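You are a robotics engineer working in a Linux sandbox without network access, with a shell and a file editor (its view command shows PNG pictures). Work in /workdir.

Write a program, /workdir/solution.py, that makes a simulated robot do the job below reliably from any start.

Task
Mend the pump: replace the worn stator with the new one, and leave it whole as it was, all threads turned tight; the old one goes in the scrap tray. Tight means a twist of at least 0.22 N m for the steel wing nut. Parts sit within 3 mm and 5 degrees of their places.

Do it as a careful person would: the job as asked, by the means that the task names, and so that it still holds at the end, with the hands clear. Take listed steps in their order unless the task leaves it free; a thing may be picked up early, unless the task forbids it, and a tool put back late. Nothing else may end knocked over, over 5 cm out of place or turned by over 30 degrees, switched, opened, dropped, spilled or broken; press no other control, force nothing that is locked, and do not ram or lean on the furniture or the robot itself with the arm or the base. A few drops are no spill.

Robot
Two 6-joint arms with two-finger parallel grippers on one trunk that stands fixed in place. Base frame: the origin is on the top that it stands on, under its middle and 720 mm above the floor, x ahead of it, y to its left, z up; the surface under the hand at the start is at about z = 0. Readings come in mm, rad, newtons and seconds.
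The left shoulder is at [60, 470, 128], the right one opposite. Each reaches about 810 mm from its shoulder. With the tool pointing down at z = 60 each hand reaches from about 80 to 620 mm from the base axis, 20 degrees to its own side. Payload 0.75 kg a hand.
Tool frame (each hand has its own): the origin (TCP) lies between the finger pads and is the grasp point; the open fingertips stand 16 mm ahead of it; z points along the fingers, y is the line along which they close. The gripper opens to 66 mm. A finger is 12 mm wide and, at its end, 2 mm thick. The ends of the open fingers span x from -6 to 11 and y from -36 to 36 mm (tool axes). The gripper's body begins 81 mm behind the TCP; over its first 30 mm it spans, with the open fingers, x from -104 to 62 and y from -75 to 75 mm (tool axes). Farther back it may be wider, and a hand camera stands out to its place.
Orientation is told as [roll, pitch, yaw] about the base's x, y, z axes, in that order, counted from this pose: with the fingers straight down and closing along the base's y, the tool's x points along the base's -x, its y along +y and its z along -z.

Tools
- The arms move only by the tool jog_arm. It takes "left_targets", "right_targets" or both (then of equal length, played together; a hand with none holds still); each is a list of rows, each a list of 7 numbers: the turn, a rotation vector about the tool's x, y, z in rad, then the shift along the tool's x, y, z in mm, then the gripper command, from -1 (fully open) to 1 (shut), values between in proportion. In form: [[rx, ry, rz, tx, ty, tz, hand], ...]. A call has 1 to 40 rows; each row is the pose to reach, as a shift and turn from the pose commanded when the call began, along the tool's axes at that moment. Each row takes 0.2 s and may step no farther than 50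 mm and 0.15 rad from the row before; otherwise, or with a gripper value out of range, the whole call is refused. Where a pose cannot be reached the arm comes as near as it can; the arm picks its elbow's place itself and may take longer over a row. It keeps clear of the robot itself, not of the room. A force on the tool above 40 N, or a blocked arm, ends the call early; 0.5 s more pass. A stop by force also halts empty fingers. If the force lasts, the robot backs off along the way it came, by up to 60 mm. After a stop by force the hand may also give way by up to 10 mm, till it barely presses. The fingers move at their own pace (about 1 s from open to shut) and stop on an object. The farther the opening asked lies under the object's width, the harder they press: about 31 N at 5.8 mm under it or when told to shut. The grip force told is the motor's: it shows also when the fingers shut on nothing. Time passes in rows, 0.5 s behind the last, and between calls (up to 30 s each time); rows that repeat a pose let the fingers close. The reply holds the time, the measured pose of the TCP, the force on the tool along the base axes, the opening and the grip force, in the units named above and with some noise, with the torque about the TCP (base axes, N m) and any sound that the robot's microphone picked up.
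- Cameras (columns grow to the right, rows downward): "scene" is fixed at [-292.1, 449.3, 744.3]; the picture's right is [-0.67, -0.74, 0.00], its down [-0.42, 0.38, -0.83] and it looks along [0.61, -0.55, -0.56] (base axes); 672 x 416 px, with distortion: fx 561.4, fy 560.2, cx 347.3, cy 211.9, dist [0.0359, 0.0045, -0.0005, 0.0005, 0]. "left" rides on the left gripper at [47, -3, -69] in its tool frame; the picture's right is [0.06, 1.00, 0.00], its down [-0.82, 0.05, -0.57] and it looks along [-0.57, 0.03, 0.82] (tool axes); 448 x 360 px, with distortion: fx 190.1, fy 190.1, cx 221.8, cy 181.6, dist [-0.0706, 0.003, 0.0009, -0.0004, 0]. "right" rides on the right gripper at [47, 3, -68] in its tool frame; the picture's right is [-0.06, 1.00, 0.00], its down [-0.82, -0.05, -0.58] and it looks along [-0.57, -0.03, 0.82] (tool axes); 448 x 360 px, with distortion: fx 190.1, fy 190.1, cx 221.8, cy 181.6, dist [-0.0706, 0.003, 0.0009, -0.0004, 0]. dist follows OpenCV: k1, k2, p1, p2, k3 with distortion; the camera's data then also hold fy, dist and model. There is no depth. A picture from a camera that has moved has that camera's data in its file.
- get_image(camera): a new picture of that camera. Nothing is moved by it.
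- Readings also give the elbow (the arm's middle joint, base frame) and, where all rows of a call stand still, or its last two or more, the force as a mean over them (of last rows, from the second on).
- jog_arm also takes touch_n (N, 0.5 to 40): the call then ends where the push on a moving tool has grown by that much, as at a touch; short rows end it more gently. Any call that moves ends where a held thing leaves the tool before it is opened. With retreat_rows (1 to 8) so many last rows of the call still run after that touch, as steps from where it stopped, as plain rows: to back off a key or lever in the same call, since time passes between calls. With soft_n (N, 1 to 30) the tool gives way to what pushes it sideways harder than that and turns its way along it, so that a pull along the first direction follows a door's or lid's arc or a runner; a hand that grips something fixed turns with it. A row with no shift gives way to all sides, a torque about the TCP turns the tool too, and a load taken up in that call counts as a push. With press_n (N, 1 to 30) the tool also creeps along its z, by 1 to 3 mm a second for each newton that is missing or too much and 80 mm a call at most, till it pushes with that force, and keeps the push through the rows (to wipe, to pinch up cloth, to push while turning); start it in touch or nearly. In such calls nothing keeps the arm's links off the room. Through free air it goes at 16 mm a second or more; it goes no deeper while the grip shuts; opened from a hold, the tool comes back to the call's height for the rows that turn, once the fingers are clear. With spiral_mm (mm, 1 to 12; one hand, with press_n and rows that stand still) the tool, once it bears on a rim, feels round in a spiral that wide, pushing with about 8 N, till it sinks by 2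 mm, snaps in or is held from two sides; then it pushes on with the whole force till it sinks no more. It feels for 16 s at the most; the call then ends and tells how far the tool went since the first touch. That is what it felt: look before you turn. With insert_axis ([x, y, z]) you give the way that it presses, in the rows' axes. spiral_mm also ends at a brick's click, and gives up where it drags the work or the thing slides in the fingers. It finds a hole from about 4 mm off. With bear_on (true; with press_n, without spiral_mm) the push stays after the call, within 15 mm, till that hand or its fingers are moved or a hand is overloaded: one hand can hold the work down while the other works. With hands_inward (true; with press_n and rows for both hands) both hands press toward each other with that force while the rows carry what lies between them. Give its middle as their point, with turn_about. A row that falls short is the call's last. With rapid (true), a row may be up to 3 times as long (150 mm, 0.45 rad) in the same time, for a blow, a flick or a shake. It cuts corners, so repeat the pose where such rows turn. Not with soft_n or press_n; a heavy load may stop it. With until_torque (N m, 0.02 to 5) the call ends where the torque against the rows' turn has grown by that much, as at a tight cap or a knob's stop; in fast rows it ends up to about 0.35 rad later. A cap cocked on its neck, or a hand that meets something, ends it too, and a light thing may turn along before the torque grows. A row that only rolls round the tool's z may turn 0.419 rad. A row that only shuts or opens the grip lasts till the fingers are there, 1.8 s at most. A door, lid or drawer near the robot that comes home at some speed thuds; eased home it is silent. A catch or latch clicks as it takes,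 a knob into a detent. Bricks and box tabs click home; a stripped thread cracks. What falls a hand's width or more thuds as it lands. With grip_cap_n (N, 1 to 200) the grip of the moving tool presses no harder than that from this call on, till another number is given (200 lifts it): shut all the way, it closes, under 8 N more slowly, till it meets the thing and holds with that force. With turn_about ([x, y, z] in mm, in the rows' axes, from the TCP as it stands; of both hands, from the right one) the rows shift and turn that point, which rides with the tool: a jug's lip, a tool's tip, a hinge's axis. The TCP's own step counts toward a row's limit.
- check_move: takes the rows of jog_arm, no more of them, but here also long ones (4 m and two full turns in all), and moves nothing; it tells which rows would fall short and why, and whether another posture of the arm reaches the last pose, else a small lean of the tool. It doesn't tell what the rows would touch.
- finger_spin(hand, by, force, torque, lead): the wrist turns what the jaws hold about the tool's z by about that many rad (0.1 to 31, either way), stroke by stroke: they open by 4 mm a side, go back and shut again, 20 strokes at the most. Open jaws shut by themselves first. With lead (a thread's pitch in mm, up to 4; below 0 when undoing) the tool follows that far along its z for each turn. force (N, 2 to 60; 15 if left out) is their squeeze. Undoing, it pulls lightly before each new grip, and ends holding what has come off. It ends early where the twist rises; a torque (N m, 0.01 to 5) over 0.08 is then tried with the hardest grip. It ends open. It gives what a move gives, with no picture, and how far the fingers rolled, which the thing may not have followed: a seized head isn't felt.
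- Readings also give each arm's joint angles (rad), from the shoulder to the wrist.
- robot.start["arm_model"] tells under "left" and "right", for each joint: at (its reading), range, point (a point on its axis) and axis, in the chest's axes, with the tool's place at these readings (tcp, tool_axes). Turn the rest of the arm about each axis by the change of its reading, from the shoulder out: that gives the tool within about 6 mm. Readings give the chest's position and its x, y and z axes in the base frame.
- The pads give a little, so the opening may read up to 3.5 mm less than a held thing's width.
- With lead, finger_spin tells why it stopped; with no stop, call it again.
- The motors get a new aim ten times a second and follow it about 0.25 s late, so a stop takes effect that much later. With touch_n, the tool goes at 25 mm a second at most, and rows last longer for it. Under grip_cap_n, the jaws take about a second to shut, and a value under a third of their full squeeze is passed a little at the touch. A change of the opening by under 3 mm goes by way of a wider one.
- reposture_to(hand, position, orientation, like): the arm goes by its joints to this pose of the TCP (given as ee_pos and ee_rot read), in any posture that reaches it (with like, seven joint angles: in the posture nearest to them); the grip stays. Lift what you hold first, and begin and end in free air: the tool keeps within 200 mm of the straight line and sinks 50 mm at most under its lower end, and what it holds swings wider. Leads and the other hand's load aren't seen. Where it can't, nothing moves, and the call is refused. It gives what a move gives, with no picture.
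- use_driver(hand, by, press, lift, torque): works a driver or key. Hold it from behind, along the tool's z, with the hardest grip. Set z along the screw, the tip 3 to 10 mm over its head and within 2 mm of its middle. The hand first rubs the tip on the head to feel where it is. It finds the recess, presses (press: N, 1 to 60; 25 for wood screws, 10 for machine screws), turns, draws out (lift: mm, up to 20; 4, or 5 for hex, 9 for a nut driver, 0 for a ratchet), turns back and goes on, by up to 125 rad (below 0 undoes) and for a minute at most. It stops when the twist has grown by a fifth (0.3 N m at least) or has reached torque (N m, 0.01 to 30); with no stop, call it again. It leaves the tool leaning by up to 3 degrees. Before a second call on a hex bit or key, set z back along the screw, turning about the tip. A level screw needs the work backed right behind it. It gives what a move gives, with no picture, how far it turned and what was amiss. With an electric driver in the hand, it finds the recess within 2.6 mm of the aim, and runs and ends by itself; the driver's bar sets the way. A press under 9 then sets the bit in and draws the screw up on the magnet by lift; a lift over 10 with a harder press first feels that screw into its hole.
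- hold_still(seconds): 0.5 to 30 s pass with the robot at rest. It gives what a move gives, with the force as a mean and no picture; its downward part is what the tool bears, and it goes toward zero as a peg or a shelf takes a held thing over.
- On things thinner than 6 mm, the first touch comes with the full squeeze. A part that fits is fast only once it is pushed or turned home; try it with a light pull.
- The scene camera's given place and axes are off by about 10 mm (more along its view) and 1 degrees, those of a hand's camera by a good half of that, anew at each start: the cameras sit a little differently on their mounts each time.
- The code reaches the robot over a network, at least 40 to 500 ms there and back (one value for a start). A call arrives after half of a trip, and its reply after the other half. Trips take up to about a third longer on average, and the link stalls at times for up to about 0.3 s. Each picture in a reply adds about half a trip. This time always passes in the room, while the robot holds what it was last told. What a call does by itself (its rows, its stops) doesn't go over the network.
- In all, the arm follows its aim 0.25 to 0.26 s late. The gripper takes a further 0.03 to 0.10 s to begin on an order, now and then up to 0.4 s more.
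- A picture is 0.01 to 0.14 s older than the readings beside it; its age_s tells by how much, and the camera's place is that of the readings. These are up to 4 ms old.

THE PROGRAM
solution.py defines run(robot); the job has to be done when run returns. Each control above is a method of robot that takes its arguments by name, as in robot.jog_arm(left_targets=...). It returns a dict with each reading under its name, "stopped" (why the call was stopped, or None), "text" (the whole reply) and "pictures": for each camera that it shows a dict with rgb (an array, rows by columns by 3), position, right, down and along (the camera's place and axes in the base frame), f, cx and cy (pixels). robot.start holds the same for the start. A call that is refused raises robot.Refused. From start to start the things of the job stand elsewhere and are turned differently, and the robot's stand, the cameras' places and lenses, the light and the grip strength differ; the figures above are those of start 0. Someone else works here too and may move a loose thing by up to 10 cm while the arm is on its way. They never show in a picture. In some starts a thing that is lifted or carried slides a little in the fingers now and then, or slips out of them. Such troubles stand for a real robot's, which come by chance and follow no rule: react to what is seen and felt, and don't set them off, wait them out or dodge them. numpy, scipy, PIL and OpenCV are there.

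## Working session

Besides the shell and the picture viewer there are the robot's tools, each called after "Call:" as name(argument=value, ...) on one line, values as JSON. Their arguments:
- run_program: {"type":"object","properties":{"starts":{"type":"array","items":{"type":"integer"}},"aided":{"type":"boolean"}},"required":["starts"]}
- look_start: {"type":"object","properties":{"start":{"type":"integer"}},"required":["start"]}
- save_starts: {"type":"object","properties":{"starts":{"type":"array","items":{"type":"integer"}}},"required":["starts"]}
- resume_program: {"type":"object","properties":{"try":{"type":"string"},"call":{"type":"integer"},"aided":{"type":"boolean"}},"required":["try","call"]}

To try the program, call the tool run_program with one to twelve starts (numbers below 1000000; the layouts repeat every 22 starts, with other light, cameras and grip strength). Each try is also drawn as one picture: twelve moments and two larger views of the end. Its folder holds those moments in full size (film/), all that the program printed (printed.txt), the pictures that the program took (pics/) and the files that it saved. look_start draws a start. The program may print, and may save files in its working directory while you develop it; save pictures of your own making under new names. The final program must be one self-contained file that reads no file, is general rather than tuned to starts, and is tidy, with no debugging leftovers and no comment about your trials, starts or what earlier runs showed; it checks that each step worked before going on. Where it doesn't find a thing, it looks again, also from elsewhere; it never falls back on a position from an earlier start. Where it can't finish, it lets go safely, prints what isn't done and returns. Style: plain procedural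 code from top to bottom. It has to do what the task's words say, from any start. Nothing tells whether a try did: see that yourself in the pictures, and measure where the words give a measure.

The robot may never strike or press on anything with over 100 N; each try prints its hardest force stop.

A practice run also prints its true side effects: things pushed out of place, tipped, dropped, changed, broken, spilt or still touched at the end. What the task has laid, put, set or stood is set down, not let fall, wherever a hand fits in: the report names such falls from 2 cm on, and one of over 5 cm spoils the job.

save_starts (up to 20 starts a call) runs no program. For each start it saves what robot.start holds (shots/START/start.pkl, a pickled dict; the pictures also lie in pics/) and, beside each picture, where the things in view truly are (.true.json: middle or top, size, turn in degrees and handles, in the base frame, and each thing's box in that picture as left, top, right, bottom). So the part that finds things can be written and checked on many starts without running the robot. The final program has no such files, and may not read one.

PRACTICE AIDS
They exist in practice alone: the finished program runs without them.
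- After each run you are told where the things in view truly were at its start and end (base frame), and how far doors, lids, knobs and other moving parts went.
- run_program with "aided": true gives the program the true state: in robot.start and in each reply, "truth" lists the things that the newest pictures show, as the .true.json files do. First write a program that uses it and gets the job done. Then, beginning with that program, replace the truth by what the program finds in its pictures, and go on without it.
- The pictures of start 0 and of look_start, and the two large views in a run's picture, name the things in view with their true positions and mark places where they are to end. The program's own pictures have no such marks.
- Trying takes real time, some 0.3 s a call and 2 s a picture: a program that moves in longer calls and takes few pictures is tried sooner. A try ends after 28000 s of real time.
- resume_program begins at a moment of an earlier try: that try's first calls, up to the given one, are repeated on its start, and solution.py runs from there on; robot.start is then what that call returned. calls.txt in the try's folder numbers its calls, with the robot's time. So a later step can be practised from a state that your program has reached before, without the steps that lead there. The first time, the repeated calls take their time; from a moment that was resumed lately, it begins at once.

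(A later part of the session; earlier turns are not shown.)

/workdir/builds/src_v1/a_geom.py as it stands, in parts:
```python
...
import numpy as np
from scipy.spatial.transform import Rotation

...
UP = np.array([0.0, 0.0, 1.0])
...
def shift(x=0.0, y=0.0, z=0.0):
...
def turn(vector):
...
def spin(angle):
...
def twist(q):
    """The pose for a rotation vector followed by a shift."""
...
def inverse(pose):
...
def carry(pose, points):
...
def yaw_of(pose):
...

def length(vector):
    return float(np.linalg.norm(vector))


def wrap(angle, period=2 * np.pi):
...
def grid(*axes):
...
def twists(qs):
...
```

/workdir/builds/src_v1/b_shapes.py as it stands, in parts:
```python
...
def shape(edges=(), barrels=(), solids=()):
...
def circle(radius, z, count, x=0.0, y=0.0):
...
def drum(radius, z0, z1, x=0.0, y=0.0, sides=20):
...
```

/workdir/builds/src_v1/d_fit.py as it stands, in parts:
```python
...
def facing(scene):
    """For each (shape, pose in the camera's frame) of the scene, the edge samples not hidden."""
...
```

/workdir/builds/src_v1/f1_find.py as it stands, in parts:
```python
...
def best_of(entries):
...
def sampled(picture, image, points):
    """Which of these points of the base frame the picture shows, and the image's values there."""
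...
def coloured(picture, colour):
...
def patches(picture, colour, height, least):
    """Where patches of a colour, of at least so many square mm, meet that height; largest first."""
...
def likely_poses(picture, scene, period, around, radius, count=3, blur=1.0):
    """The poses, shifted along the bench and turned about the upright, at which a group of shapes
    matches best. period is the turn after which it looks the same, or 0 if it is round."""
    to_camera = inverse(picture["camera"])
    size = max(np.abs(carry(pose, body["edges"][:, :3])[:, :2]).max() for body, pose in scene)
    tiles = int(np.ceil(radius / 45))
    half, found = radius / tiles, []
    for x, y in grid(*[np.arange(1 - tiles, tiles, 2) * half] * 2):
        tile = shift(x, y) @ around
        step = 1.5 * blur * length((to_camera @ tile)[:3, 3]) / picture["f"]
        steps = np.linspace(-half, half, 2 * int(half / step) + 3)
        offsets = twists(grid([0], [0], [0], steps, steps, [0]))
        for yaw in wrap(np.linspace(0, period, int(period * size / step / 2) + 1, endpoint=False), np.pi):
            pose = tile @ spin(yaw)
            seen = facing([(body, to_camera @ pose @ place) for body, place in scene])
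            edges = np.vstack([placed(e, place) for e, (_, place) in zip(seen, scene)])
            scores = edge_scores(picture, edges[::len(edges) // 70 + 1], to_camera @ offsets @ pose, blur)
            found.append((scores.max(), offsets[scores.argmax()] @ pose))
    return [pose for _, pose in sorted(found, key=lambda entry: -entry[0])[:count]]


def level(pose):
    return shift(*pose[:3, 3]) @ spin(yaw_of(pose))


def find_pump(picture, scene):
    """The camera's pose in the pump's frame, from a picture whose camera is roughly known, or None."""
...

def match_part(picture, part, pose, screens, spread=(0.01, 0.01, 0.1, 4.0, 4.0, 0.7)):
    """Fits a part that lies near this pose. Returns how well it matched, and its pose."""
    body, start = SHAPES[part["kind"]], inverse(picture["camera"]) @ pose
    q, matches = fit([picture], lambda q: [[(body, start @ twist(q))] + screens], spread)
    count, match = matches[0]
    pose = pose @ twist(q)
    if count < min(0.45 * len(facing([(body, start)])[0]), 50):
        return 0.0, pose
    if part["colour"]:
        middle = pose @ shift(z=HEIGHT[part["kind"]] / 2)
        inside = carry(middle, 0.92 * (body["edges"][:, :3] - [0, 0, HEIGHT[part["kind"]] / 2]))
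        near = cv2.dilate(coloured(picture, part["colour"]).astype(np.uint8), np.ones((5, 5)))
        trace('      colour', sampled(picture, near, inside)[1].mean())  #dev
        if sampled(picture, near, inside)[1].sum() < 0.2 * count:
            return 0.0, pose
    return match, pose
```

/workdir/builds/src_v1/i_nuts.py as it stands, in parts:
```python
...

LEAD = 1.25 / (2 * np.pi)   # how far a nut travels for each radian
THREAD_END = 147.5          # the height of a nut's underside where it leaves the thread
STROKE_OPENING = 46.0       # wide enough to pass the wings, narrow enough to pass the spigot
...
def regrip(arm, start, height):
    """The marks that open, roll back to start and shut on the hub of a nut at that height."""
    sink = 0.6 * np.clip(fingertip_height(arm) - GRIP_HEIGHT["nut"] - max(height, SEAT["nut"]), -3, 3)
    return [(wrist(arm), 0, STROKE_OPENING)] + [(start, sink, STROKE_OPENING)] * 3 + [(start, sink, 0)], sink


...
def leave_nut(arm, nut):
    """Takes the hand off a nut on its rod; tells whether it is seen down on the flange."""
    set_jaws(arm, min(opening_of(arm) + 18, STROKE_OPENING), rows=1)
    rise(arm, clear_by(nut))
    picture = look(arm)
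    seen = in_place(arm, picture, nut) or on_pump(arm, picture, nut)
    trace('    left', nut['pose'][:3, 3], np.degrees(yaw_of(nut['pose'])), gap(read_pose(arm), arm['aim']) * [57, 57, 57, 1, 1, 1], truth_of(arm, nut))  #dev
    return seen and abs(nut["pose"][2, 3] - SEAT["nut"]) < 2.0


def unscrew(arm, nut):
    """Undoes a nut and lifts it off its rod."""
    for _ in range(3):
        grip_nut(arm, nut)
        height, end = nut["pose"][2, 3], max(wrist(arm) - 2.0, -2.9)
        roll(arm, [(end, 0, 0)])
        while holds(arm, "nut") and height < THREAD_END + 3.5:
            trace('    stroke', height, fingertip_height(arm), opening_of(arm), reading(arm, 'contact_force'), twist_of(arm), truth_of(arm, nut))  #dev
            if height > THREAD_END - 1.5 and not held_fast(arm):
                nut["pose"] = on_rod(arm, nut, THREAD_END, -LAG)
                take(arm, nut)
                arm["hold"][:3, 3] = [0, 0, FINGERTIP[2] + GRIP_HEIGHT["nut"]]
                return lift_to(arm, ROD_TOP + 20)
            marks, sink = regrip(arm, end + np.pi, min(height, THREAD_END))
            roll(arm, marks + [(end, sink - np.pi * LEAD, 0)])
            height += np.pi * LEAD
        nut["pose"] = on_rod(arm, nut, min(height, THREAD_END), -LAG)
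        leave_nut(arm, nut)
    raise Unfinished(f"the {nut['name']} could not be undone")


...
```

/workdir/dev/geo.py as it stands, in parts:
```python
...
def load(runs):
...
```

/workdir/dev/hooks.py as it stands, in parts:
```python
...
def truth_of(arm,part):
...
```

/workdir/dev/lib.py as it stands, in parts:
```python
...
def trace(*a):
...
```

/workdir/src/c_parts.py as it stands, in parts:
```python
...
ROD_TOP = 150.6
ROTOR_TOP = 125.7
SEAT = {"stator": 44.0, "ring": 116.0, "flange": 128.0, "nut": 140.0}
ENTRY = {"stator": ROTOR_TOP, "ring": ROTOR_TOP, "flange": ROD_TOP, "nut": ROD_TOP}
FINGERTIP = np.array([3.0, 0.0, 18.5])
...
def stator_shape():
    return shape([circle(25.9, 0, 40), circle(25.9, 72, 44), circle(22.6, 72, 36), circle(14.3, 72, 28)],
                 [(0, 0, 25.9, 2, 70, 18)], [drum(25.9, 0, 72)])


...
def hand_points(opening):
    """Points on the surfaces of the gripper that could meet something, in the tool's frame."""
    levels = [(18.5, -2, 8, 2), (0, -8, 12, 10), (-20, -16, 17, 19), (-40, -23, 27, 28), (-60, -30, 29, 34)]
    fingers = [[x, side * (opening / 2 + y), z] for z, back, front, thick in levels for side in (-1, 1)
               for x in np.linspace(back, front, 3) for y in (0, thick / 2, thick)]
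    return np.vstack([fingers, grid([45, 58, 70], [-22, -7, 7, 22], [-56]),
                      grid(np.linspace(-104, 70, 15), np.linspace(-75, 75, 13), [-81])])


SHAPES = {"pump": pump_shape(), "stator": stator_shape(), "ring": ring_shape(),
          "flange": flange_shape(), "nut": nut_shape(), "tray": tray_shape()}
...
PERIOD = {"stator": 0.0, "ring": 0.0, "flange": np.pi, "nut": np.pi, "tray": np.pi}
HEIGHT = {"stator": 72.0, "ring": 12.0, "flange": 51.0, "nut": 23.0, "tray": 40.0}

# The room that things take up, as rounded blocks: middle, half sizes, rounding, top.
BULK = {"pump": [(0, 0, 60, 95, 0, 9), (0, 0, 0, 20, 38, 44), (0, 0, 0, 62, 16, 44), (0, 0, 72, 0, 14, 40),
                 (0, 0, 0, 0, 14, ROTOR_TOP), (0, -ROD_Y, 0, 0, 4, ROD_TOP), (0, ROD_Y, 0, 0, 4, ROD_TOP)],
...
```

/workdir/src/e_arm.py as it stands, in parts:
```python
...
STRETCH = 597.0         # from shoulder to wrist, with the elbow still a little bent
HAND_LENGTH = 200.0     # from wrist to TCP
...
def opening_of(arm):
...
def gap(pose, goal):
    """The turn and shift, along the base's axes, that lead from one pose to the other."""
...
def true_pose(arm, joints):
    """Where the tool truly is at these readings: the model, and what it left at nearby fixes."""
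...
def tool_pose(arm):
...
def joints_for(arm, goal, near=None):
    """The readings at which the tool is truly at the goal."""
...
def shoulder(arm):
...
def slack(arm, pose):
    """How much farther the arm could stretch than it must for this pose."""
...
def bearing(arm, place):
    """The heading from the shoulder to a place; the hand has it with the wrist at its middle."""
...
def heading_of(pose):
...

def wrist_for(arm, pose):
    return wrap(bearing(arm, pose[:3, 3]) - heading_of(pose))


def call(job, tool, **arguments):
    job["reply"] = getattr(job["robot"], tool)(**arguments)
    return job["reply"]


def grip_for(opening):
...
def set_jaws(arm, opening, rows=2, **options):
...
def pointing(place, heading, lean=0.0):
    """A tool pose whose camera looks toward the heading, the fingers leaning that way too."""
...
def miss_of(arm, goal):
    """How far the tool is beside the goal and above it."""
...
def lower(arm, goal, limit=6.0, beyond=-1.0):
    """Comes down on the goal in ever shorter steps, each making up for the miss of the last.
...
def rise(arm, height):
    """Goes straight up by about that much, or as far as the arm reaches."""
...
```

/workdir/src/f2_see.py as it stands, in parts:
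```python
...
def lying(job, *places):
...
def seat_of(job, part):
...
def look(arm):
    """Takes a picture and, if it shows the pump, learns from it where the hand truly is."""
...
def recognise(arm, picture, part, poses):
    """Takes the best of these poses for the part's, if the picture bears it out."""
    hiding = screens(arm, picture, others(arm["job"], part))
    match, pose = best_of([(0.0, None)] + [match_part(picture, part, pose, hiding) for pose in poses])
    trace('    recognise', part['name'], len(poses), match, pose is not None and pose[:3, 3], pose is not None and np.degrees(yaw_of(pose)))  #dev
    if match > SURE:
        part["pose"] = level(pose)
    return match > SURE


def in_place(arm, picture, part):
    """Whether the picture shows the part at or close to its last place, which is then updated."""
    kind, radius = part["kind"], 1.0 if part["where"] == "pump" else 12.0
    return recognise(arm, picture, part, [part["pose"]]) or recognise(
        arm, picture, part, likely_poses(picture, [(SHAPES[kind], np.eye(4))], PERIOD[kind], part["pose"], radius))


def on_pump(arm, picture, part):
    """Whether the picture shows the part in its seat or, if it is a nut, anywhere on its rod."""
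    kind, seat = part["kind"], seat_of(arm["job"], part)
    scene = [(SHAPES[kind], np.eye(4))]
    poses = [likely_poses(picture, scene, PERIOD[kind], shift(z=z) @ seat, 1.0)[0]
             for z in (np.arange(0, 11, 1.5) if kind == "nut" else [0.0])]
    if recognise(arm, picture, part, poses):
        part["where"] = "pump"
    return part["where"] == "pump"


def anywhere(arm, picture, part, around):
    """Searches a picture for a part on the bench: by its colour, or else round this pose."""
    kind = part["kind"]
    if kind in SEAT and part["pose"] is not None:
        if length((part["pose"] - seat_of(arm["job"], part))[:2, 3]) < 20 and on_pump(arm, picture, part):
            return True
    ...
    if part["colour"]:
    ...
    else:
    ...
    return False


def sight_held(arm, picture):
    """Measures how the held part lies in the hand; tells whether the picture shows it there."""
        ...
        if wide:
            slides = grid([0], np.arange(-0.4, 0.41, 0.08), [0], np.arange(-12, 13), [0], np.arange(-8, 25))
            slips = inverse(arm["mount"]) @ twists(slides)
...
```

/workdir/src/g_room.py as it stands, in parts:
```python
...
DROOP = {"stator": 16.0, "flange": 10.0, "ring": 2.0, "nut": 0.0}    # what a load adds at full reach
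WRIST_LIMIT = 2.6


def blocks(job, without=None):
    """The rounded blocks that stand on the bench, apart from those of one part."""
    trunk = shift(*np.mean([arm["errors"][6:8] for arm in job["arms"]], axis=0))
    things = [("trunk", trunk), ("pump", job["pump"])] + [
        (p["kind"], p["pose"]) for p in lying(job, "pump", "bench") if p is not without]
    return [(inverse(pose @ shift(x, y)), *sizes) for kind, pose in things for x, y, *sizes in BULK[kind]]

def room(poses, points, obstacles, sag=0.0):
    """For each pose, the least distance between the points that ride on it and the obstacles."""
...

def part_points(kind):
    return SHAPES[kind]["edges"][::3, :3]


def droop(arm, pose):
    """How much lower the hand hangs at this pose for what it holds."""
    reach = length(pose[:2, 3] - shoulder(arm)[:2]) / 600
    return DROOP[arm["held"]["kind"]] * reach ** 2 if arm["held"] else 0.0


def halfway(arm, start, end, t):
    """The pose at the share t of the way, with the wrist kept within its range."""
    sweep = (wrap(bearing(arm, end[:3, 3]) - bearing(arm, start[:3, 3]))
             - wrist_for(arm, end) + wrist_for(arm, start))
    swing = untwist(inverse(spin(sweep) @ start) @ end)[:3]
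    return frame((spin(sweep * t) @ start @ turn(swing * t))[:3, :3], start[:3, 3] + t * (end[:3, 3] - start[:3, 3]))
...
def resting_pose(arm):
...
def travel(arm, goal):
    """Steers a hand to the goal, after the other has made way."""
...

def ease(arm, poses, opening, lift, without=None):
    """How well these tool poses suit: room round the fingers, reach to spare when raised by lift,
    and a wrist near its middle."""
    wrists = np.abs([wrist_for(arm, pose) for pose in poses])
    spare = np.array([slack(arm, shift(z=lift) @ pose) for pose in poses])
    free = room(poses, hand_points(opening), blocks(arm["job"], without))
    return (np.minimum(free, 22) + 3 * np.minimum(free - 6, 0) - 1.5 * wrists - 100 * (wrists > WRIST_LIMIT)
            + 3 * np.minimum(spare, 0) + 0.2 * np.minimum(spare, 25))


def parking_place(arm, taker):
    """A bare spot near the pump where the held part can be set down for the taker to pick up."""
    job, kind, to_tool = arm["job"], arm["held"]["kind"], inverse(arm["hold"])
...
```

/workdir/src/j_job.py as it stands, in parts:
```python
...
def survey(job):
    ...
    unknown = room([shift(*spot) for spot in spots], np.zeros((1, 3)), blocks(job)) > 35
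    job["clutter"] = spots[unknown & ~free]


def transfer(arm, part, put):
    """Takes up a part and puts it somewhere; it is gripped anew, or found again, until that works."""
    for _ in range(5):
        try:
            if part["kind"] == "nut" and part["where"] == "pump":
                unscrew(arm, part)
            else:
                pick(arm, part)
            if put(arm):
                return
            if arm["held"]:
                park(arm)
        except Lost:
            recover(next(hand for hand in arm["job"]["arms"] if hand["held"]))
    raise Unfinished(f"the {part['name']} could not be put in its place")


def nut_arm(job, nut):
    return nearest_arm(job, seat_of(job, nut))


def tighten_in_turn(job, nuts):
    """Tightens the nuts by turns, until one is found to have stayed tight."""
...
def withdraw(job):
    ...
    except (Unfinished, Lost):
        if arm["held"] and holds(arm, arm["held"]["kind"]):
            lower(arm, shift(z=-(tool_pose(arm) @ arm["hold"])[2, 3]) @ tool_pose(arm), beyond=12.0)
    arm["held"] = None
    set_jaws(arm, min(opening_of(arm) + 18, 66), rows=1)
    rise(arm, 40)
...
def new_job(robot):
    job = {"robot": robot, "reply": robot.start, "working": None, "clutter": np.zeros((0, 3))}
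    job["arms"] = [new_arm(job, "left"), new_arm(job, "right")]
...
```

View /tmp/m.png

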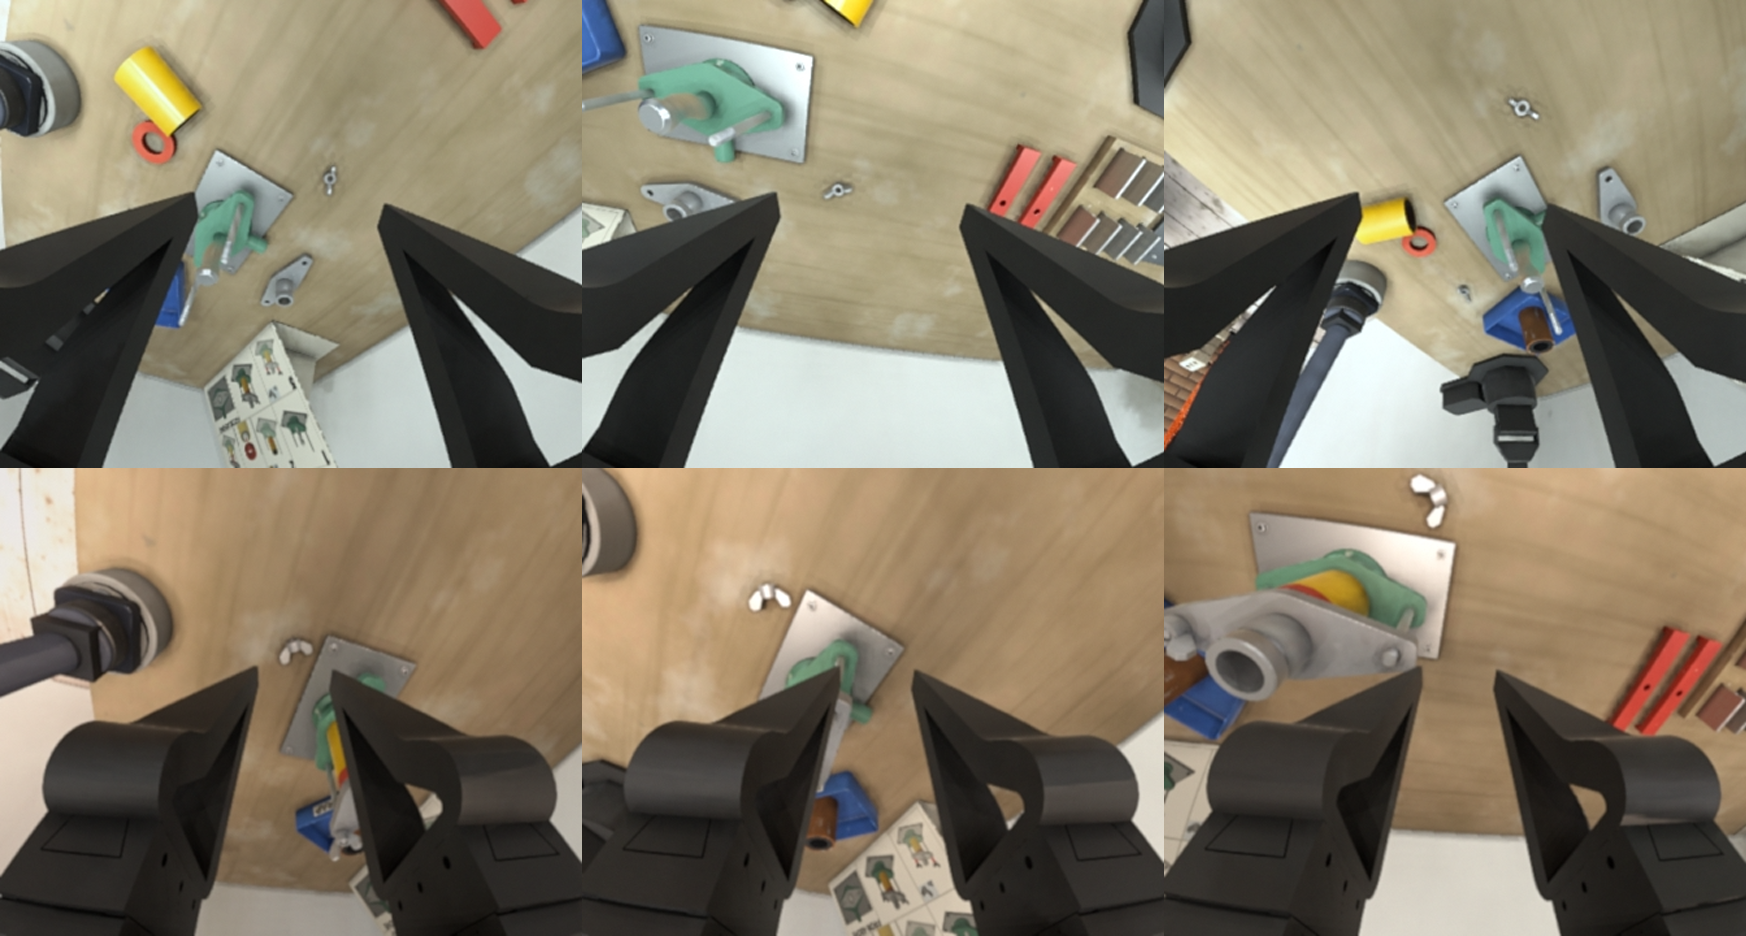

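```bash
cd /workdir; cp -r src builds/src_v2; python3 - <<'E'
def sub(f,a,b,n=1):
    s=open(f).read(); assert s.count(a)==n,(f,a,s.count(a)); open(f,'w').write(s.replace(a,b))
def cut(f,a,b,new):
    s=open(f).read(); i=s.index(a); j=s.index(b,i) if b else len(s); open(f,'w').write(s[:i]+new+s[j:])
# geometry
sub('src/a_geom.py','''def length(vector):''','''def fallen(pose):
    return pose[2, 2] < 0.5


def level(pose):
    """The pose without its tilt; that of a fallen part faces where the part's top points."""
    return shift(*pose[:3, 3]) @ spin(np.arctan2(pose[1, 2], pose[0, 2]) if fallen(pose) else yaw_of(pose))


def length(vector):''')
f='src/c_parts.py'
sub(f,'''    return shape([circle(25.9, 0, 40), circle(25.9, 72, 44), circle(22.6, 72, 36), circle(14.3, 72, 28)],
                 [(0, 0, 25.9, 2, 70, 18)], [drum(25.9, 0, 72)])
''','''    rims = [circle(radius, z, count) for z in (0, 72) for radius, count in ((25.9, 44), (22.6, 36), (14.3, 28))]
    return shape(rims, [(0, 0, 25.9, 2, 70, 18)], [drum(25.9, 0, 72)])
''')
sub(f,'''    return np.vstack([fingers, grid([45, 58, 70], [-22, -7, 7, 22], [-56]),
                      grid(np.linspace(-104, 70, 15), np.linspace(-75, 75, 13), [-81])])
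''','''    camera = grid([45, 58, 70], [-22, -7, 7, 22], [-56])
    body = [grid(np.linspace(-104, 70, 15), np.linspace(-75, 75, 13), [-81]),
            grid([-104, 70], np.linspace(-75, 75, 7), [-111])]
    return np.vstack([fingers, camera, *body] + [circle(60, z, 12)[:, :3] for z in (-140, -170, -200)])
''')
sub(f,'''
# The room that things take up''','''
# The ways that a part can lie on its side: the tilt of its axis, and its turn about that axis.
ON_SIDE = {"stator": [(1.57, 0.0)], "nut": [(1.57, -0.2), (1.57, 0.2)], "flange": [(1.83, -0.24), (1.83, 0.24)]}

# The room that things take up''')
open(f,'a').write('''

def part_points(kind):
    return SHAPES[kind]["edges"][::3, :3]


def middle_of(kind, pose):
    return carry(pose, [0, 0, HEIGHT[kind] / 2])


def resting(kind, attitude):
    """The pose in which a part with this attitude touches the bench, its middle over the origin."""
    lowest = carry(attitude, SHAPES[kind]["edges"][:, :3])[:, 2].min()
    return shift(*-middle_of(kind, attitude)[:2], -lowest) @ attitude
''')
sub('src/g_room.py','''def part_points(kind):
    return SHAPES[kind]["edges"][::3, :3]


''','')
f='src/e_arm.py'
cut(f,'def wrist_for','def call(','''def wrist_for(arm, pose):
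    """For a pose, how far the wrist is bent and how far the hand is rolled from its middle."""
    joint = carry(pose, [0, 0, -HAND_LENGTH]) - shoulder(arm)
    slope = np.arctan2(joint[2], length(joint[:2])) - np.arccos(min(length(joint) / (STRETCH + 9), 1))
    forearm = np.r_[np.cos(slope) * joint[:2] / length(joint[:2]), np.sin(slope)] @ pose[:3, :3]
    return np.arccos(forearm[2]), np.arctan2(forearm[1], -forearm[0])


''')
f='src/f1_find.py'
sub(f,'''def level(pose):
    return shift(*pose[:3, 3]) @ spin(yaw_of(pose))


''','')
sub(f,'''        for yaw in wrap(np.linspace(0, period, int(period * size / step / 2) + 1, endpoint=False), np.pi):''',
'''        yaws = np.linspace(0, period, int(period * size / step / 2) + 1, endpoint=False)
        for yaw in yaws - period * (yaws > period / 2):''')
cut(f,'def match_part',None,'''def match_part(picture, part, pose, screens):
    """Fits a part that lies near this pose. Returns how well it matched, and its pose."""
    kind, to_camera = part["kind"], inverse(picture["camera"])
    body, pivot = SHAPES[kind], level(pose)
    spread = (0.2, 0.04, 0.1, 4.0, 4.0, 1.5) if fallen(pose) else (0.01, 0.01, 0.1, 4.0, 4.0, 0.7)

    def moved(q):
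        return pivot @ twist(q) @ inverse(pivot) @ pose

    q, [(count, match), *_] = fit([picture], lambda q: [[(body, to_camera @ moved(q))] + screens], spread)
    if count < min(0.45 * len(facing([(body, to_camera @ pose)])[0]), 50):
        return 0.0, pose
    if part["colour"]:
        inside = 0.92 * carry(moved(q), body["edges"][:, :3]) + 0.08 * middle_of(kind, moved(q))
        near = cv2.dilate(coloured(picture, part["colour"]).astype(np.uint8), np.ones((5, 5)))
        if sampled(picture, near, inside)[1].sum() < 0.2 * count:
            return 0.0, pose
    return match, moved(q)
''')
f='src/f2_see.py'
sub(f,'''        part["pose"] = level(pose)
''','''        part["pose"] = pose if fallen(pose) else level(pose)
''')
sub(f,"pose is not None and np.degrees(yaw_of(pose)))","pose is not None and np.degrees([yaw_of(level(pose)), np.arccos(pose[2, 2])]))")
cut(f,'def in_place','def on_pump','''def in_place(arm, picture, part):
    """Whether the picture shows the part at or close to its last place, which is then updated."""
    kind, pose = part["kind"], part["pose"]
    period, radius = 0.0 if fallen(pose) else PERIOD[kind], 1.0 if part["where"] == "pump" else 12.0
    return recognise(arm, picture, part, [pose]) or recognise(
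        arm, picture, part, likely_poses(picture, [(SHAPES[kind], np.eye(4))], period, pose, radius))


''')
cut(f,'def anywhere','def sight_held','''def plausible(job, picture, part, pose):
    """Whether a part could lie there, is near enough to be told, and was not missed there before."""
    points = part_points(part["kind"])
    return (room([pose], points, blocks(job, part))[0] > -5
            and length((pose - picture["camera"])[:3, 3]) < 9 * np.ptp(points, axis=0).max()
            and all(length((pose - old)[:2, 3]) > 12 or fallen(pose) != fallen(old) for old in part["not_at"]))


def anywhere(arm, picture, part, around):
    """Searches a picture for a part on the bench, standing or fallen: by its colour, or else round this pose."""
    job, kind = arm["job"], part["kind"]
    if kind in SEAT and part["pose"] is not None:
        if length((part["pose"] - seat_of(job, part))[:2, 3]) < 20 and on_pump(arm, picture, part):
            return True
    if part["colour"]:
        areas = [(spot, 40.0, 4) for spot in patches(picture, part["colour"], HEIGHT[kind] / 2, 500.0)[:4]]
    else:
        areas = [(around[:2, 3], 135.0, 10)]
    rests = [(np.eye(4), PERIOD[kind])] + [
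        (resting(kind, turn([0, tilt, 0]) @ spin(yaw)), 2 * np.pi) for tilt, yaw in ON_SIDE.get(kind, [])]
    blur = 2.0 if kind in ("flange", "tray") else 1.0
    poses = [pose @ rest for spot, radius, count in areas for rest, period in rests
             for pose in likely_poses(picture, [(SHAPES[kind], rest)], period, shift(*spot), radius, count, blur)]
    if recognise(arm, picture, part, [pose for pose in poses if plausible(job, picture, part, pose)]):
        part["where"] = "bench"
        return True
    return False


''')
sub(f,'np.arange(-0.4, 0.41, 0.08)','np.arange(-0.56, 0.57, 0.08)')
f='src/g_room.py'
sub(f,'''    """The rounded blocks that stand on the bench, apart from those of one part."""''','''    """The rounded blocks that stand on the bench, apart from those of one part."""''')
sub(f,'''        (p["kind"], p["pose"]) for p in lying(job, "pump", "bench") if p is not without]
''','''        (p["kind"], p["pose"]) for p in lying(job, "pump", "bench") if p is not without and not fallen(p["pose"])]
''')
sub(f,"- wrist_for(arm, end) + wrist_for(arm, start))","- wrist_for(arm, end)[1] + wrist_for(arm, start)[1])")
cut(f,'def ease',None,'''def ease(arm, poses, opening, lift, without=None):
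    """How well these tool poses suit: room round the hand, reach to spare when raised by lift, a
    wrist near its middle and, for a leaning hand, no unknown thing under it."""
    job, points = arm["job"], hand_points(opening)
    bends, rolls = np.abs([wrist_for(arm, pose) for pose in poses]).T
    spare = np.array([slack(arm, shift(z=lift) @ pose) for pose in poses])
    free = room(poses, points, blocks(job, without))
    unknown = [length(pose[:2, 2]) * np.mean(job["clutter"].query(carry(pose, points[::9])[:, :2])[0] < 12)
               for pose in poses]
    return (np.minimum(free, 22) + 3 * np.minimum(free - 6, 0) + 3 * np.minimum(spare, 0) + 0.2 * np.minimum(spare, 25)
            - 1.5 * rolls - 100 * ((rolls > 2.6) | (bends < 0.45) | (bends > 2.0)) - 80 * np.array(unknown))
''')
sub(f,'WRIST_LIMIT = 2.6\n','')
sub('src/a_geom.py','from scipy.spatial.transform','from scipy.spatial import KDTree\nfrom scipy.spatial.transform')
E
cat > src/h_handle.py <<'E'
# ---------------------------------------------------------------- picking and placing

# A grip: its height on the part's axis, how far the fingertips pass that point, and its width.
# Side grips take a fallen part; that of a nut is by the tips of its wings.
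TOP_GRIP = {"nut": (3.5, 0.0, 14.3), "ring": (5.5, 0.0, 50.8), "stator": (49.0, 0.0, 51.0), "flange": (24.0, 0.0, 31.2)}
SIDE_GRIP = {"nut": (17.0, 7.0, 38.0), "stator": (36.0, 14.0, 51.0), "flange": (38.0, 10.0, 31.2)}
STEEPEST = 0.65     # how far the hand can lean without its body meeting the bench
RIGHTING = {"nut": 0.42, "ring": 0.8, "stator": 0.42, "flange": 0.8}    # the tilt that a part settles back from
HOVER = 28.0        # how far above the rotor or the rods a part arrives


class Unfinished(Exception):
    """The job cannot go on."""


class Lost(Exception):
    """A part has left the hand, or its place in it."""


def holds(arm, width):
    return abs(opening_of(arm) - width) < 3.5


def check_hold(arm):
    if arm["held"] and not holds(arm, arm["width"]):
        raise Lost()


def clear_of(width):
    """The opening at which the fingers pass a part of that width."""
    return min(width + 18.0, 66.0)


def slant_of(hold):
    """The angle between the fingers and the axis of the part that they hold."""
    return float(np.arccos(np.clip(-hold[2, 2], -1, 1)))


def hold_at(part, pose):
    """How a part lies in a hand that grips it at this pose. Either end of a stator may be its top."""
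    hold = inverse(pose) @ part["pose"]
    if part["kind"] == "stator" and hold[2, 2] > 0:
        return hold @ shift(z=HEIGHT["stator"]) @ turn([np.pi, 0, 0])
    return hold


def take(arm, part):
    """Notes that the hand has a part, which the fingers have centred between them."""
    arm["held"], arm["hold"], arm["width"] = part, hold_at(part, tool_pose(arm)), opening_of(arm)
    arm["hold"][1, 3] = 0.0
    part.update(where="hand", missed=False, not_at=[], barred=[])


def let_go(arm, where):
    part, arm["held"], pose = arm["held"], None, tool_pose(arm) @ arm["hold"]
    part["pose"], part["where"] = pose if fallen(pose) else level(pose), where
    set_jaws(arm, clear_of(arm["width"]), rows=1)


def grip_of(part, heading):
    by_tips = part["kind"] == "nut" and abs(np.cos(heading)) > 0.7
    return (SIDE_GRIP if by_tips or fallen(part["pose"]) else TOP_GRIP)[part["kind"]]


def grasp_pose(part, heading, lean=0.0):
    """The tool's pose for a grip with this lean and this heading, counted from the part's own."""
    height, depth, width = grip_of(part, heading)
    ahead = 0.6 if width == TOP_GRIP["nut"][2] else FINGERTIP[0]
    hand = pointing(carry(part["pose"], [0, 0, height]), yaw_of(level(part["pose"])) + heading, lean)
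    return hand @ shift(-ahead, 0, depth - FINGERTIP[2])


def clear_by(part, pose):
    """How far the hand must rise from this pose until the fingertips are well above the part."""
    top = carry(part["pose"], part_points(part["kind"]))[:, 2].max()
    return max(top, ROD_TOP if part["where"] == "pump" else 0.0) + 22 - carry(pose, FINGERTIP)[2]


def back_off(arm, part):
    rise(arm, clear_by(part, tool_pose(arm)))


def lean_for(arm, part):
    """How far the hand must lean to reach over a part and, if it is a stator, to hold it over the rotor."""
    places = [] if part["kind"] == "nut" else [part["pose"][:3, 3] + 30 * UP]
    if part["kind"] == "stator":
        places.append(carry(arm["job"]["pump"], [0, 0, ROTOR_TOP + HOVER + DROOP["stator"]]))
    for lean in (0.0, 0.1, 0.16, 0.22, 0.28):
        grasps = [grasp_pose(dict(part, pose=shift(*place)), bearing(arm, place) + 0.3, lean) for place in places]
        if all(slack(arm, grasp) > 0 for grasp in grasps):
            break
    return lean


def grasp_choices(arm, part):
    """The ways to take a part, as (drawback, heading, lean). A nut is best taken along its wings and
    the flange across its length, from straight above; a fallen part with the hand leaning over its top."""
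    kind, loose = part["kind"], part["where"] != "pump"
    if fallen(part["pose"]):
        ways = grid([0, np.pi], [-STEEPEST, -0.45, -0.25, 0, 0.25])
        slants = np.array([slant_of(hold_at(part, grasp_pose(part, *way))) for way in ways])
        drawbacks = (12 + 5 * np.abs(ways[:, 1])) * (slants > STEEPEST + RIGHTING[kind])
        return np.c_[drawbacks + 100 * (kind == "flange") * (slants > 1.75), ways]
    headings = [(12 * abs(np.sin(h)) * (kind == "flange"), h) for h in np.arange(24) * np.pi / 12]
    if kind == "nut":
        headings = [(12 * abs(off), h + off) for h in (-np.pi / 2, np.pi / 2) for off in (0.0, -0.3, 0.3)
                    if loose or not off] + [(10.0, 0.0), (10.0, np.pi)] * loose
    lean = lean_for(arm, part)
    leans = [(0.0, lean)] + [(8 + 10 * abs(more), lean + more) for more in (-0.5, -0.34, -0.17, 0.17, 0.34, 0.5)
                             if loose and lean + more < STEEPEST]
    return [(first + second, heading, lean) for first, heading in headings for second, lean in leans]


def plan_grasp(arm, part):
    """The heading and the lean that suit best to take a part by."""
    found = []
    for drawback, heading, lean in grasp_choices(arm, part):
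        pose = grasp_pose(part, heading, lean)
        barred = any(abs(wrap(heading - old)) < 0.5 for old in part["barred"])
        score = ease(arm, [pose], clear_of(grip_of(part, heading)[2]), clear_by(part, pose), part)[0]
        found.append((score - drawback - 15 * barred, heading, lean))
    return best_of(found)[1:]


def view_pose(arm, place, aside=0.0, height=250.0):
    """A pose from which the hand's camera sees this place of the bench, ahead of the fingers."""
    obstacles = blocks(arm["job"])
    for heading, back in grid(bearing(arm, place) + aside * np.array([1, 0.5, 0]), np.arange(20, 300, 10)):
        pose = shift(*place[:2], height) @ spin(heading) @ pointing([-back, 0, 0], 0.0)
        if slack(arm, pose) > 5 and room([pose], hand_points(66.0), obstacles)[0] > 30:
            return pose
    return resting_pose(arm)


def nearest_arm(job, pose):
    return min(job["arms"], key=lambda arm: length(shoulder(arm)[:2] - pose[:2, 3]))


def hunt(job, part):
    """Looks for a part round its last place, from ever other sides, and then all over the bench."""
    last = job["pump"] if part["pose"] is None else part["pose"]
    places = [job["pump"] @ shift(x, y) for x, y in grid([-120, 0, 120], np.arange(-300, 301, 120))]
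    views = [(place, 0.0) for place in sorted(places, key=lambda place: length((place - last)[:2, 3]))]
    if part["pose"] is not None:
        views = [(last, aside) for aside in (0.0, 1.2, -1.2)] + views
    for place, aside in views:
        arm = nearest_arm(job, place)
        travel(arm, view_pose(arm, place[:3, 3], aside, 200.0 if part["kind"] == "nut" else 250.0))
        if not arm["held"]:
            set_jaws(arm, 66.0, rows=1)
        if anywhere(arm, look(arm), part, place):
            return
    raise Unfinished(f"the {part['name']} is not to be found")


def find_again(arm, picture, part):
    """Searches for a part that the picture does not show in its place."""
    part["not_at"] = part["not_at"][-2:] + [part["pose"]] if part["missed"] else []
    part["missed"] = True
    if not anywhere(arm, picture, part, part["pose"]):
        hunt(arm["job"], part)


def come_over(arm, part, heading, lean):
    """Brings the open hand over a part and looks at it twice; tells whether the grip is still good."""
    opening, expected = clear_of(grip_of(part, heading)[2]), part["pose"][:3, 3]

    def space():
        return room([grasp_pose(part, heading, lean)], hand_points(opening), blocks(arm["job"], part))[0]

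    needed = min(space() - 4, 8)
    trace('    grasp', part['name'], arm['name'], np.degrees([heading, lean]), 'room', space(), 'wrist', wrist_for(arm, grasp_pose(part, heading, lean)))  #dev
    set_jaws(arm, opening, rows=1)
    for approach, higher in ((travel, 6), (lower, -14)):
        grasp = grasp_pose(part, heading, lean)
        approach(arm, shift(z=clear_by(part, grasp) + higher) @ grasp)
        picture = look(arm)
        if not in_place(arm, picture, part) and part["where"] != "pump":
            find_again(arm, picture, part)
            return False
        if length(part["pose"][:3, 3] - expected) > 25 or space() < needed:
            return False
    return True


def reach_for(arm, part):
    """Brings the open fingers round a part and shuts them; tells whether they hold it."""
    heading, lean = plan_grasp(arm, part)
    if not come_over(arm, part, heading, lean):
        return False
    goal, width = grasp_pose(part, heading, lean), grip_of(part, heading)[2]
    for allowance in np.array([1.0, 1.0, 1.3, 1.6]) * (1.5 if part["kind"] == "nut" else 2.5):
        lower(arm, goal)
        ahead, aside, above = gap(goal, tool_pose(arm))[3:] @ spin(heading_of(goal))[:3, :3]
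        trace('    at grip', ahead, aside, above, truth_of(arm, part))  #dev
        if above > 10:
            part["barred"].append(heading)
            break
        if abs(ahead) < allowance and abs(aside) < 3.0 and abs(above) < 2.8:
            set_jaws(arm, 0, rows=1)
            trace('    shut', opening_of(arm), width, truth_of(arm, part))  #dev
            if holds(arm, width):
                return True
            set_jaws(arm, clear_of(width), rows=1)
            break
        rise(arm, 14)
    back_off(arm, part)
    if part["where"] != "pump":
        anywhere(arm, look(arm), part, part["pose"])
    return False


def check_grip(arm):
    """Takes new bearings and measures the hold again, as a part may slide in the fingers.
    Tells whether the part was seen there."""
    check_hold(arm)
    return sight_held(arm, look(arm))


def lift_to(arm, height):
    """Raises the held part until its underside is at that height."""
    points = carry(tool_pose(arm) @ arm["hold"], part_points(arm["held"]["kind"]))
    rise(arm, height - points[:, 2].min())
    check_grip(arm)


def pick(arm, part):
    """Takes up a part. One that has fallen over, is out of this hand's reach or can only be taken
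    awkwardly is first stood in a better place."""
    kind = part["kind"]
    for _ in range(12):
        helper, loose = nearest_arm(arm["job"], part["pose"]), part["where"] != "pump"
        if helper is not arm and loose and slack(arm, shift(z=40) @ grasp_pose(part, 0.0)) < 0:
            pick(helper, part)
            park(helper, arm)
        elif reach_for(arm, part):
            take(arm, part)
            handy = slant_of(arm["hold"]) < lean_for(arm, part) + 0.12 and holds(arm, TOP_GRIP[kind][2])
            lift_to(arm, 30.0 if loose else ENTRY[kind] + 16)
            if handy or not loose:
                return
            park(arm)
    raise Unfinished(f"the {part['name']} could not be gripped")


def carrying(arm, place):
    """The tool's pose with the held part at this place."""
    return place @ inverse(arm["hold"])


def best_turn(arm, place, lift):
    """The place, turned as suits the hand best as far as the held part's shape allows."""
    kind = arm["held"]["kind"]
    turns = np.arange(0, 2 * np.pi - 0.01, PERIOD[kind] or np.pi / 12)
    scores = ease(arm, [carrying(arm, place @ spin(t)) for t in turns], clear_of(arm["width"]), lift)
    scores[0] += 10 if PERIOD[kind] else 0
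    return place @ spin(turns[scores.argmax()])


def stance(arm):
    """How the held part is to be set down, seen from its spot: upright, or so little tilted that it
    settles by itself, or else on its side to be taken anew."""
    kind, tilt = arm["held"]["kind"], slant_of(arm["hold"]) - STEEPEST
    if tilt <= 0:
        return np.eye(4)
    if tilt > RIGHTING[kind] and kind in ON_SIDE:
        tilt = ON_SIDE[kind][0][0]
    hinge = np.cross(UP, arm["hold"][2, :3])
    return resting(kind, turn(tilt * hinge / length(hinge)))


def parking_place(arm, taker):
    """A bare spot near the pump where the held part can be set down for the taker to pick up."""
    job, part, rest = arm["job"], arm["held"], stance(arm)
    heading = heading_of(carrying(arm, rest))
    if fallen(rest):
        again = grasp_pose(dict(part, pose=rest), 0.0, -STEEPEST)
    else:
        again = grasp_pose(dict(part, pose=np.eye(4)), np.copysign(np.pi / 2, heading) if part["kind"] == "nut" else heading)
    spots = twists(grid([0], [0], [0], np.arange(-180, 181, 12), np.arange(-240, 241, 12), [0]))
    obstacles, found = blocks(job), []
    for yaw in np.arange(12) * np.pi / 6:
        places = job["pump"] @ spots @ spin(yaw)
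        hands = carrying(arm, shift(z=70) @ places @ rest)
        reach = np.array([[slack(arm, hand), slack(taker, hand)] for hand in hands])
        within = np.all((reach > 0) & (reach < 280), axis=1)
        places, spare = places[within], np.minimum(reach[within, 1], 90)
        free = room(places @ rest, part_points(part["kind"])[::3], obstacles)
        apart = np.minimum(job["clutter"].query(places[:, :2, 3])[0], 130)
        scores = (np.minimum(free, 45) + 0.5 * apart + 0.15 * spare - 100 * (free < 12)
                  - 0.12 * np.linalg.norm(places[:, :2, 3] - job["pump"][:2, 3], axis=1))
        chosen = np.argsort(-scores)[:120]
        eases = [ease(arm, places[chosen] @ grasp, clear_of(arm["width"]), 70) for grasp in (carrying(arm, rest), again)]
        found += zip(scores[chosen] + np.minimum(*eases), places[chosen])
    score, place = best_of(found + [(0.0, None)])
    if place is None:
        raise Unfinished(f"there is no room to set the {part['name']} down")
    trace('    parking', score, place[:3, 3], np.degrees([yaw_of(place), np.arccos(rest[2, 2])]), 'wrist', wrist_for(arm, carrying(arm, place @ rest)))  #dev
    return place


def set_down(arm, place):
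    """Sets the held part down at this place, which it is above, unless something is in the way."""
    part, allowance = arm["held"], 7.0 if check_grip(arm) else 20.0
    left = lower(arm, carrying(arm, place @ stance(arm)), beyond=allowance + 5)
    check_hold(arm)
    trace('    set down', left, truth_of(arm, part))  #dev
    if abs(left) > allowance:
        rise(arm, 30)
        return False
    let_go(arm, "bench")
    if not fallen(part["pose"]):
        part["pose"][2, 3] = place[2, 3]
    back_off(arm, part)
    picture = look(arm)
    if not in_place(arm, picture, part):
        find_again(arm, picture, part)
    return True


def park(arm, taker=None):
    """Sets the held part down on a free spot of the bench."""
    job = arm["job"]
    for _ in range(4):
        place = parking_place(arm, taker or arm)
        travel(arm, shift(z=40) @ carrying(arm, place @ stance(arm)))
        if set_down(arm, place):
            return True
        job["clutter"] = KDTree(np.vstack([job["clutter"].data, place[:2, 3]]))
    raise Unfinished(f"the {arm['held']['name']} could not be set down")


def in_tray(job, part):
    middle = carry(inverse(job["parts"]["tray"]["pose"]), middle_of(part["kind"], part["pose"]))
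    return part["where"] == "bench" and bool(np.all(np.abs(middle) < [56, 42, 48]))


def scrap(arm):
    """Stands the held stator in the middle of the tray; tells whether it is seen there."""
    job, part = arm["job"], arm["held"]
    tray = job["parts"]["tray"]
    for _ in range(4):
        hunt(job, tray)
        place = best_turn(arm, tray["pose"] @ shift(z=4), 80)
        travel(arm, shift(z=80) @ carrying(arm, place))
        picture = look(arm)
        if not in_place(arm, picture, tray):
            anywhere(arm, picture, tray, place)
        if length(tray["pose"][:2, 3] - place[:2, 3]) < 15 and set_down(arm, place):
            hunt(job, tray)
            return in_tray(job, part)
    return False


# Where to try next, from the aim, when a part has come down on the rim of the rotor or a rod.
FEELING = [(0, 0), (0, 0), (1.5, 0), (-1.5, 0), (0, 1.5), (0, -1.5), (2, 2), (-2, -2), (2, -2), (-2, 2)]


def enter(arm, place, depth):
    """Feeds the held part onto the rotor or the rods above the place, down to the height depth.
    Tells whether it got more than 2 mm past their ends."""
    entry = ENTRY[arm["held"]["kind"]]

    def at(height, aside=(0, 0)):
        return carrying(arm, shift(*aside, height - place[2, 3]) @ place)

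    travel(arm, at(entry + HOVER))
    for aside in FEELING:
        if miss_of(arm, at(entry + 20))[1] < 0:
            rise(arm, -miss_of(arm, at(entry + HOVER))[1])
        check_grip(arm)
        lower(arm, at(entry + 12, aside))
        if not check_grip(arm):
            break
        left = lower(arm, at(depth, aside), 7.0, beyond=4.0)
        check_hold(arm)
        trace('    enter', aside, depth + left, miss_of(arm, at(depth)), truth_of(arm, arm['held']))  #dev
        if depth + left < entry - 2:
            return True
    lift_to(arm, entry + HOVER)
    return False


def seated(arm, picture, part):
    """Whether the picture shows the part in its place on the pump."""
    seen = recognise(arm, picture, part, [part["pose"]])
    trace('    seated', (inverse(seat_of(arm["job"], part)) @ part["pose"])[:3, 3], truth_of(arm, part))  #dev
    return seen and length(part["pose"][:3, 3] - seat_of(arm["job"], part)[:3, 3]) < 2.5


def fit_on(arm):
    """Puts the held part in its place on the pump; tells whether it sits there."""
    part = arm["held"]
    seat = seat_of(arm["job"], part)
    place = best_turn(arm, seat, ENTRY[part["kind"]] + HOVER - seat[2, 3])
    if not enter(arm, place, seat[2, 3]):
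        return False
    for limit in (7.0, 12.0, 18.0):
        if miss_of(arm, carrying(arm, place))[1] > 2.0:
            lower(arm, carrying(arm, place), limit, beyond=3.0)
    check_hold(arm)
    let_go(arm, "pump")
    part["pose"] = place
    back_off(arm, part)
    if seated(arm, look(arm), part):
        return True
    travel(arm, view_pose(arm, seat[:3, 3], 0.5))
    return seated(arm, look(arm), part)


def recover(arm):
    """Sets down the part that the hand still has, or finds the one that has slipped out of it."""
    part, arm["width"] = arm["held"], set_jaws(arm, 0, rows=3)
    if arm["width"] > 1.3:
        park(arm)
        return
    print(f"The {part['name']} has slipped from the fingers.")
    arm["held"], part["where"], part["pose"] = None, None, shift(*(tool_pose(arm) @ arm["hold"])[:2, 3])
    rise(arm, 40)
    hunt(arm["job"], part)
E
python3 - <<'E'
def sub(f,a,b,n=1):
    s=open(f).read(); assert s.count(a)==n,(f,a,s.count(a)); open(f,'w').write(s.replace(a,b))
def cut(f,a,b,new):
    s=open(f).read(); i=s.index(a); j=s.index(b,i) if b else len(s); open(f,'w').write(s[:i]+new+s[j:])
f='/workdir/src/i_nuts.py'
sub(f,'LEAD = 1.25','HUB_HEIGHT, _, HUB_WIDTH = TOP_GRIP["nut"]\nLEAD = 1.25')
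sub(f,'GRIP_HEIGHT["nut"]','HUB_HEIGHT',2)
sub(f,'holds(arm, "nut")','holds(arm, HUB_WIDTH)',2)
sub(f,'rise(arm, clear_by(nut))','back_off(arm, nut)')
sub(f,'min(opening_of(arm) + 18, STROKE_OPENING)','min(clear_of(opening_of(arm)), STROKE_OPENING)')
f='/workdir/src/j_job.py'
sub(f,'job["clutter"] = spots[unknown & ~free]','job["clutter"] = KDTree(spots[unknown & ~free, :2])')
sub(f,'"clutter": np.zeros((0, 3))','"clutter": KDTree(np.zeros((0, 2)))')
cut(f,'def transfer','def nut_arm','''def transfer(arm, part, put):
    """Takes up a part and puts it somewhere; it is gripped anew, or found again, until that works."""
    job = arm["job"]
    for _ in range(7):
        try:
            for hand in job["arms"]:
                if hand["held"]:
                    recover(hand)
            if put is scrap and in_tray(job, part):
                return
            if part["kind"] == "nut" and part["where"] == "pump":
                unscrew(arm, part)
            else:
                pick(arm, part)
            if put(arm):
                return
        except Lost:
            continue
    raise Unfinished(f"the {part['name']} could not be put in its place")


''')
sub(f,'if arm["held"] and holds(arm, arm["held"]["kind"]):','if arm["held"] and opening_of(arm) > 1.3:')
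sub(f,'min(opening_of(arm) + 18, 66)','clear_of(opening_of(arm))')
E
cd /workdir; python3 - <<'E'
exec(open('/workdir/dev/lib.py').read())
job=pickle.load(open('/workdir/runs/027_start118/state_6.pkl','rb')); arm=job['arms'][0]
rng=np.random.default_rng(0)
print(KDTree(np.zeros((0,2))).query(np.zeros((2,2))))
for k in range(10):
    T=pointing([rng.uniform(150,400),rng.uniform(50,250),rng.uniform(10,100)],rng.uniform(-3,1),rng.choice([0,-0.65,0.65]))
    q=joints_for(arm,T); print(np.array(wrist_for(arm,T)),q[3:],'slack %.0f'%slack(arm,T),'miss %.1f'%length(gap(true_pose(arm,q),T)[3:]))
for kind in ON_SIDE:
    for t,y in ON_SIDE[kind]:
        R=resting(kind,turn([0,t,0])@spin(y)); p=carry(R,SHAPES[kind]['edges'][:,:3]); print(kind,R[:3,3],'top',p[:,2].max(),'low pts',np.ptp(p[p[:,2]<0.6],axis=0))
E
```

```text
(array([inf, inf]), array([0, 0]))
[1.03 1.96] [-0.06  1.01 -1.94] slack 143 miss 0.0
[0.26 0.3 ] [ 0.17  0.24 -0.28] slack 261 miss 0.0
[ 1.47 -0.71] [0.43 1.46 0.73] slack 111 miss 0.0
[ 1.29 -0.12] [-0.06  1.28  0.14] slack 97 miss 0.0
[0.9  1.39] [-0.06  0.88 -1.37] slack 211 miss 0.0
[ 1.4  -2.33] [-0.61  1.38  2.36] slack 148 miss 0.0
[ 0.49 -1.29] [-0.92  0.47  1.33] slack 246 miss 0.0
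[1.57 0.36] [-0.32  1.55 -0.34] slack 177 miss 0.0
[0.76 1.63] [ 0.81  0.74 -1.63] slack 322 miss 0.0
[1.66 0.24] [-0.23  1.65 -0.22] slack 127 miss 0.0
stator [-36.     0.    25.83] top 51.72533867769976 low pts [72.   11.01  0.58]
nut [-11.5    0.     7.94] top 15.885352055794169 low pts [11.35  4.91  0.49]
nut [-11.5    0.     7.94] top 15.885352055794169 low pts [11.35  4.91  0.49]
flange [-24.65   0.    28.47] top 53.793330156888466 low pts [39.43 68.76  0.44]
flange [-24.65   0.    28.47] top 53.79333015688846 low pts [39.43 68.76  0.44]
```

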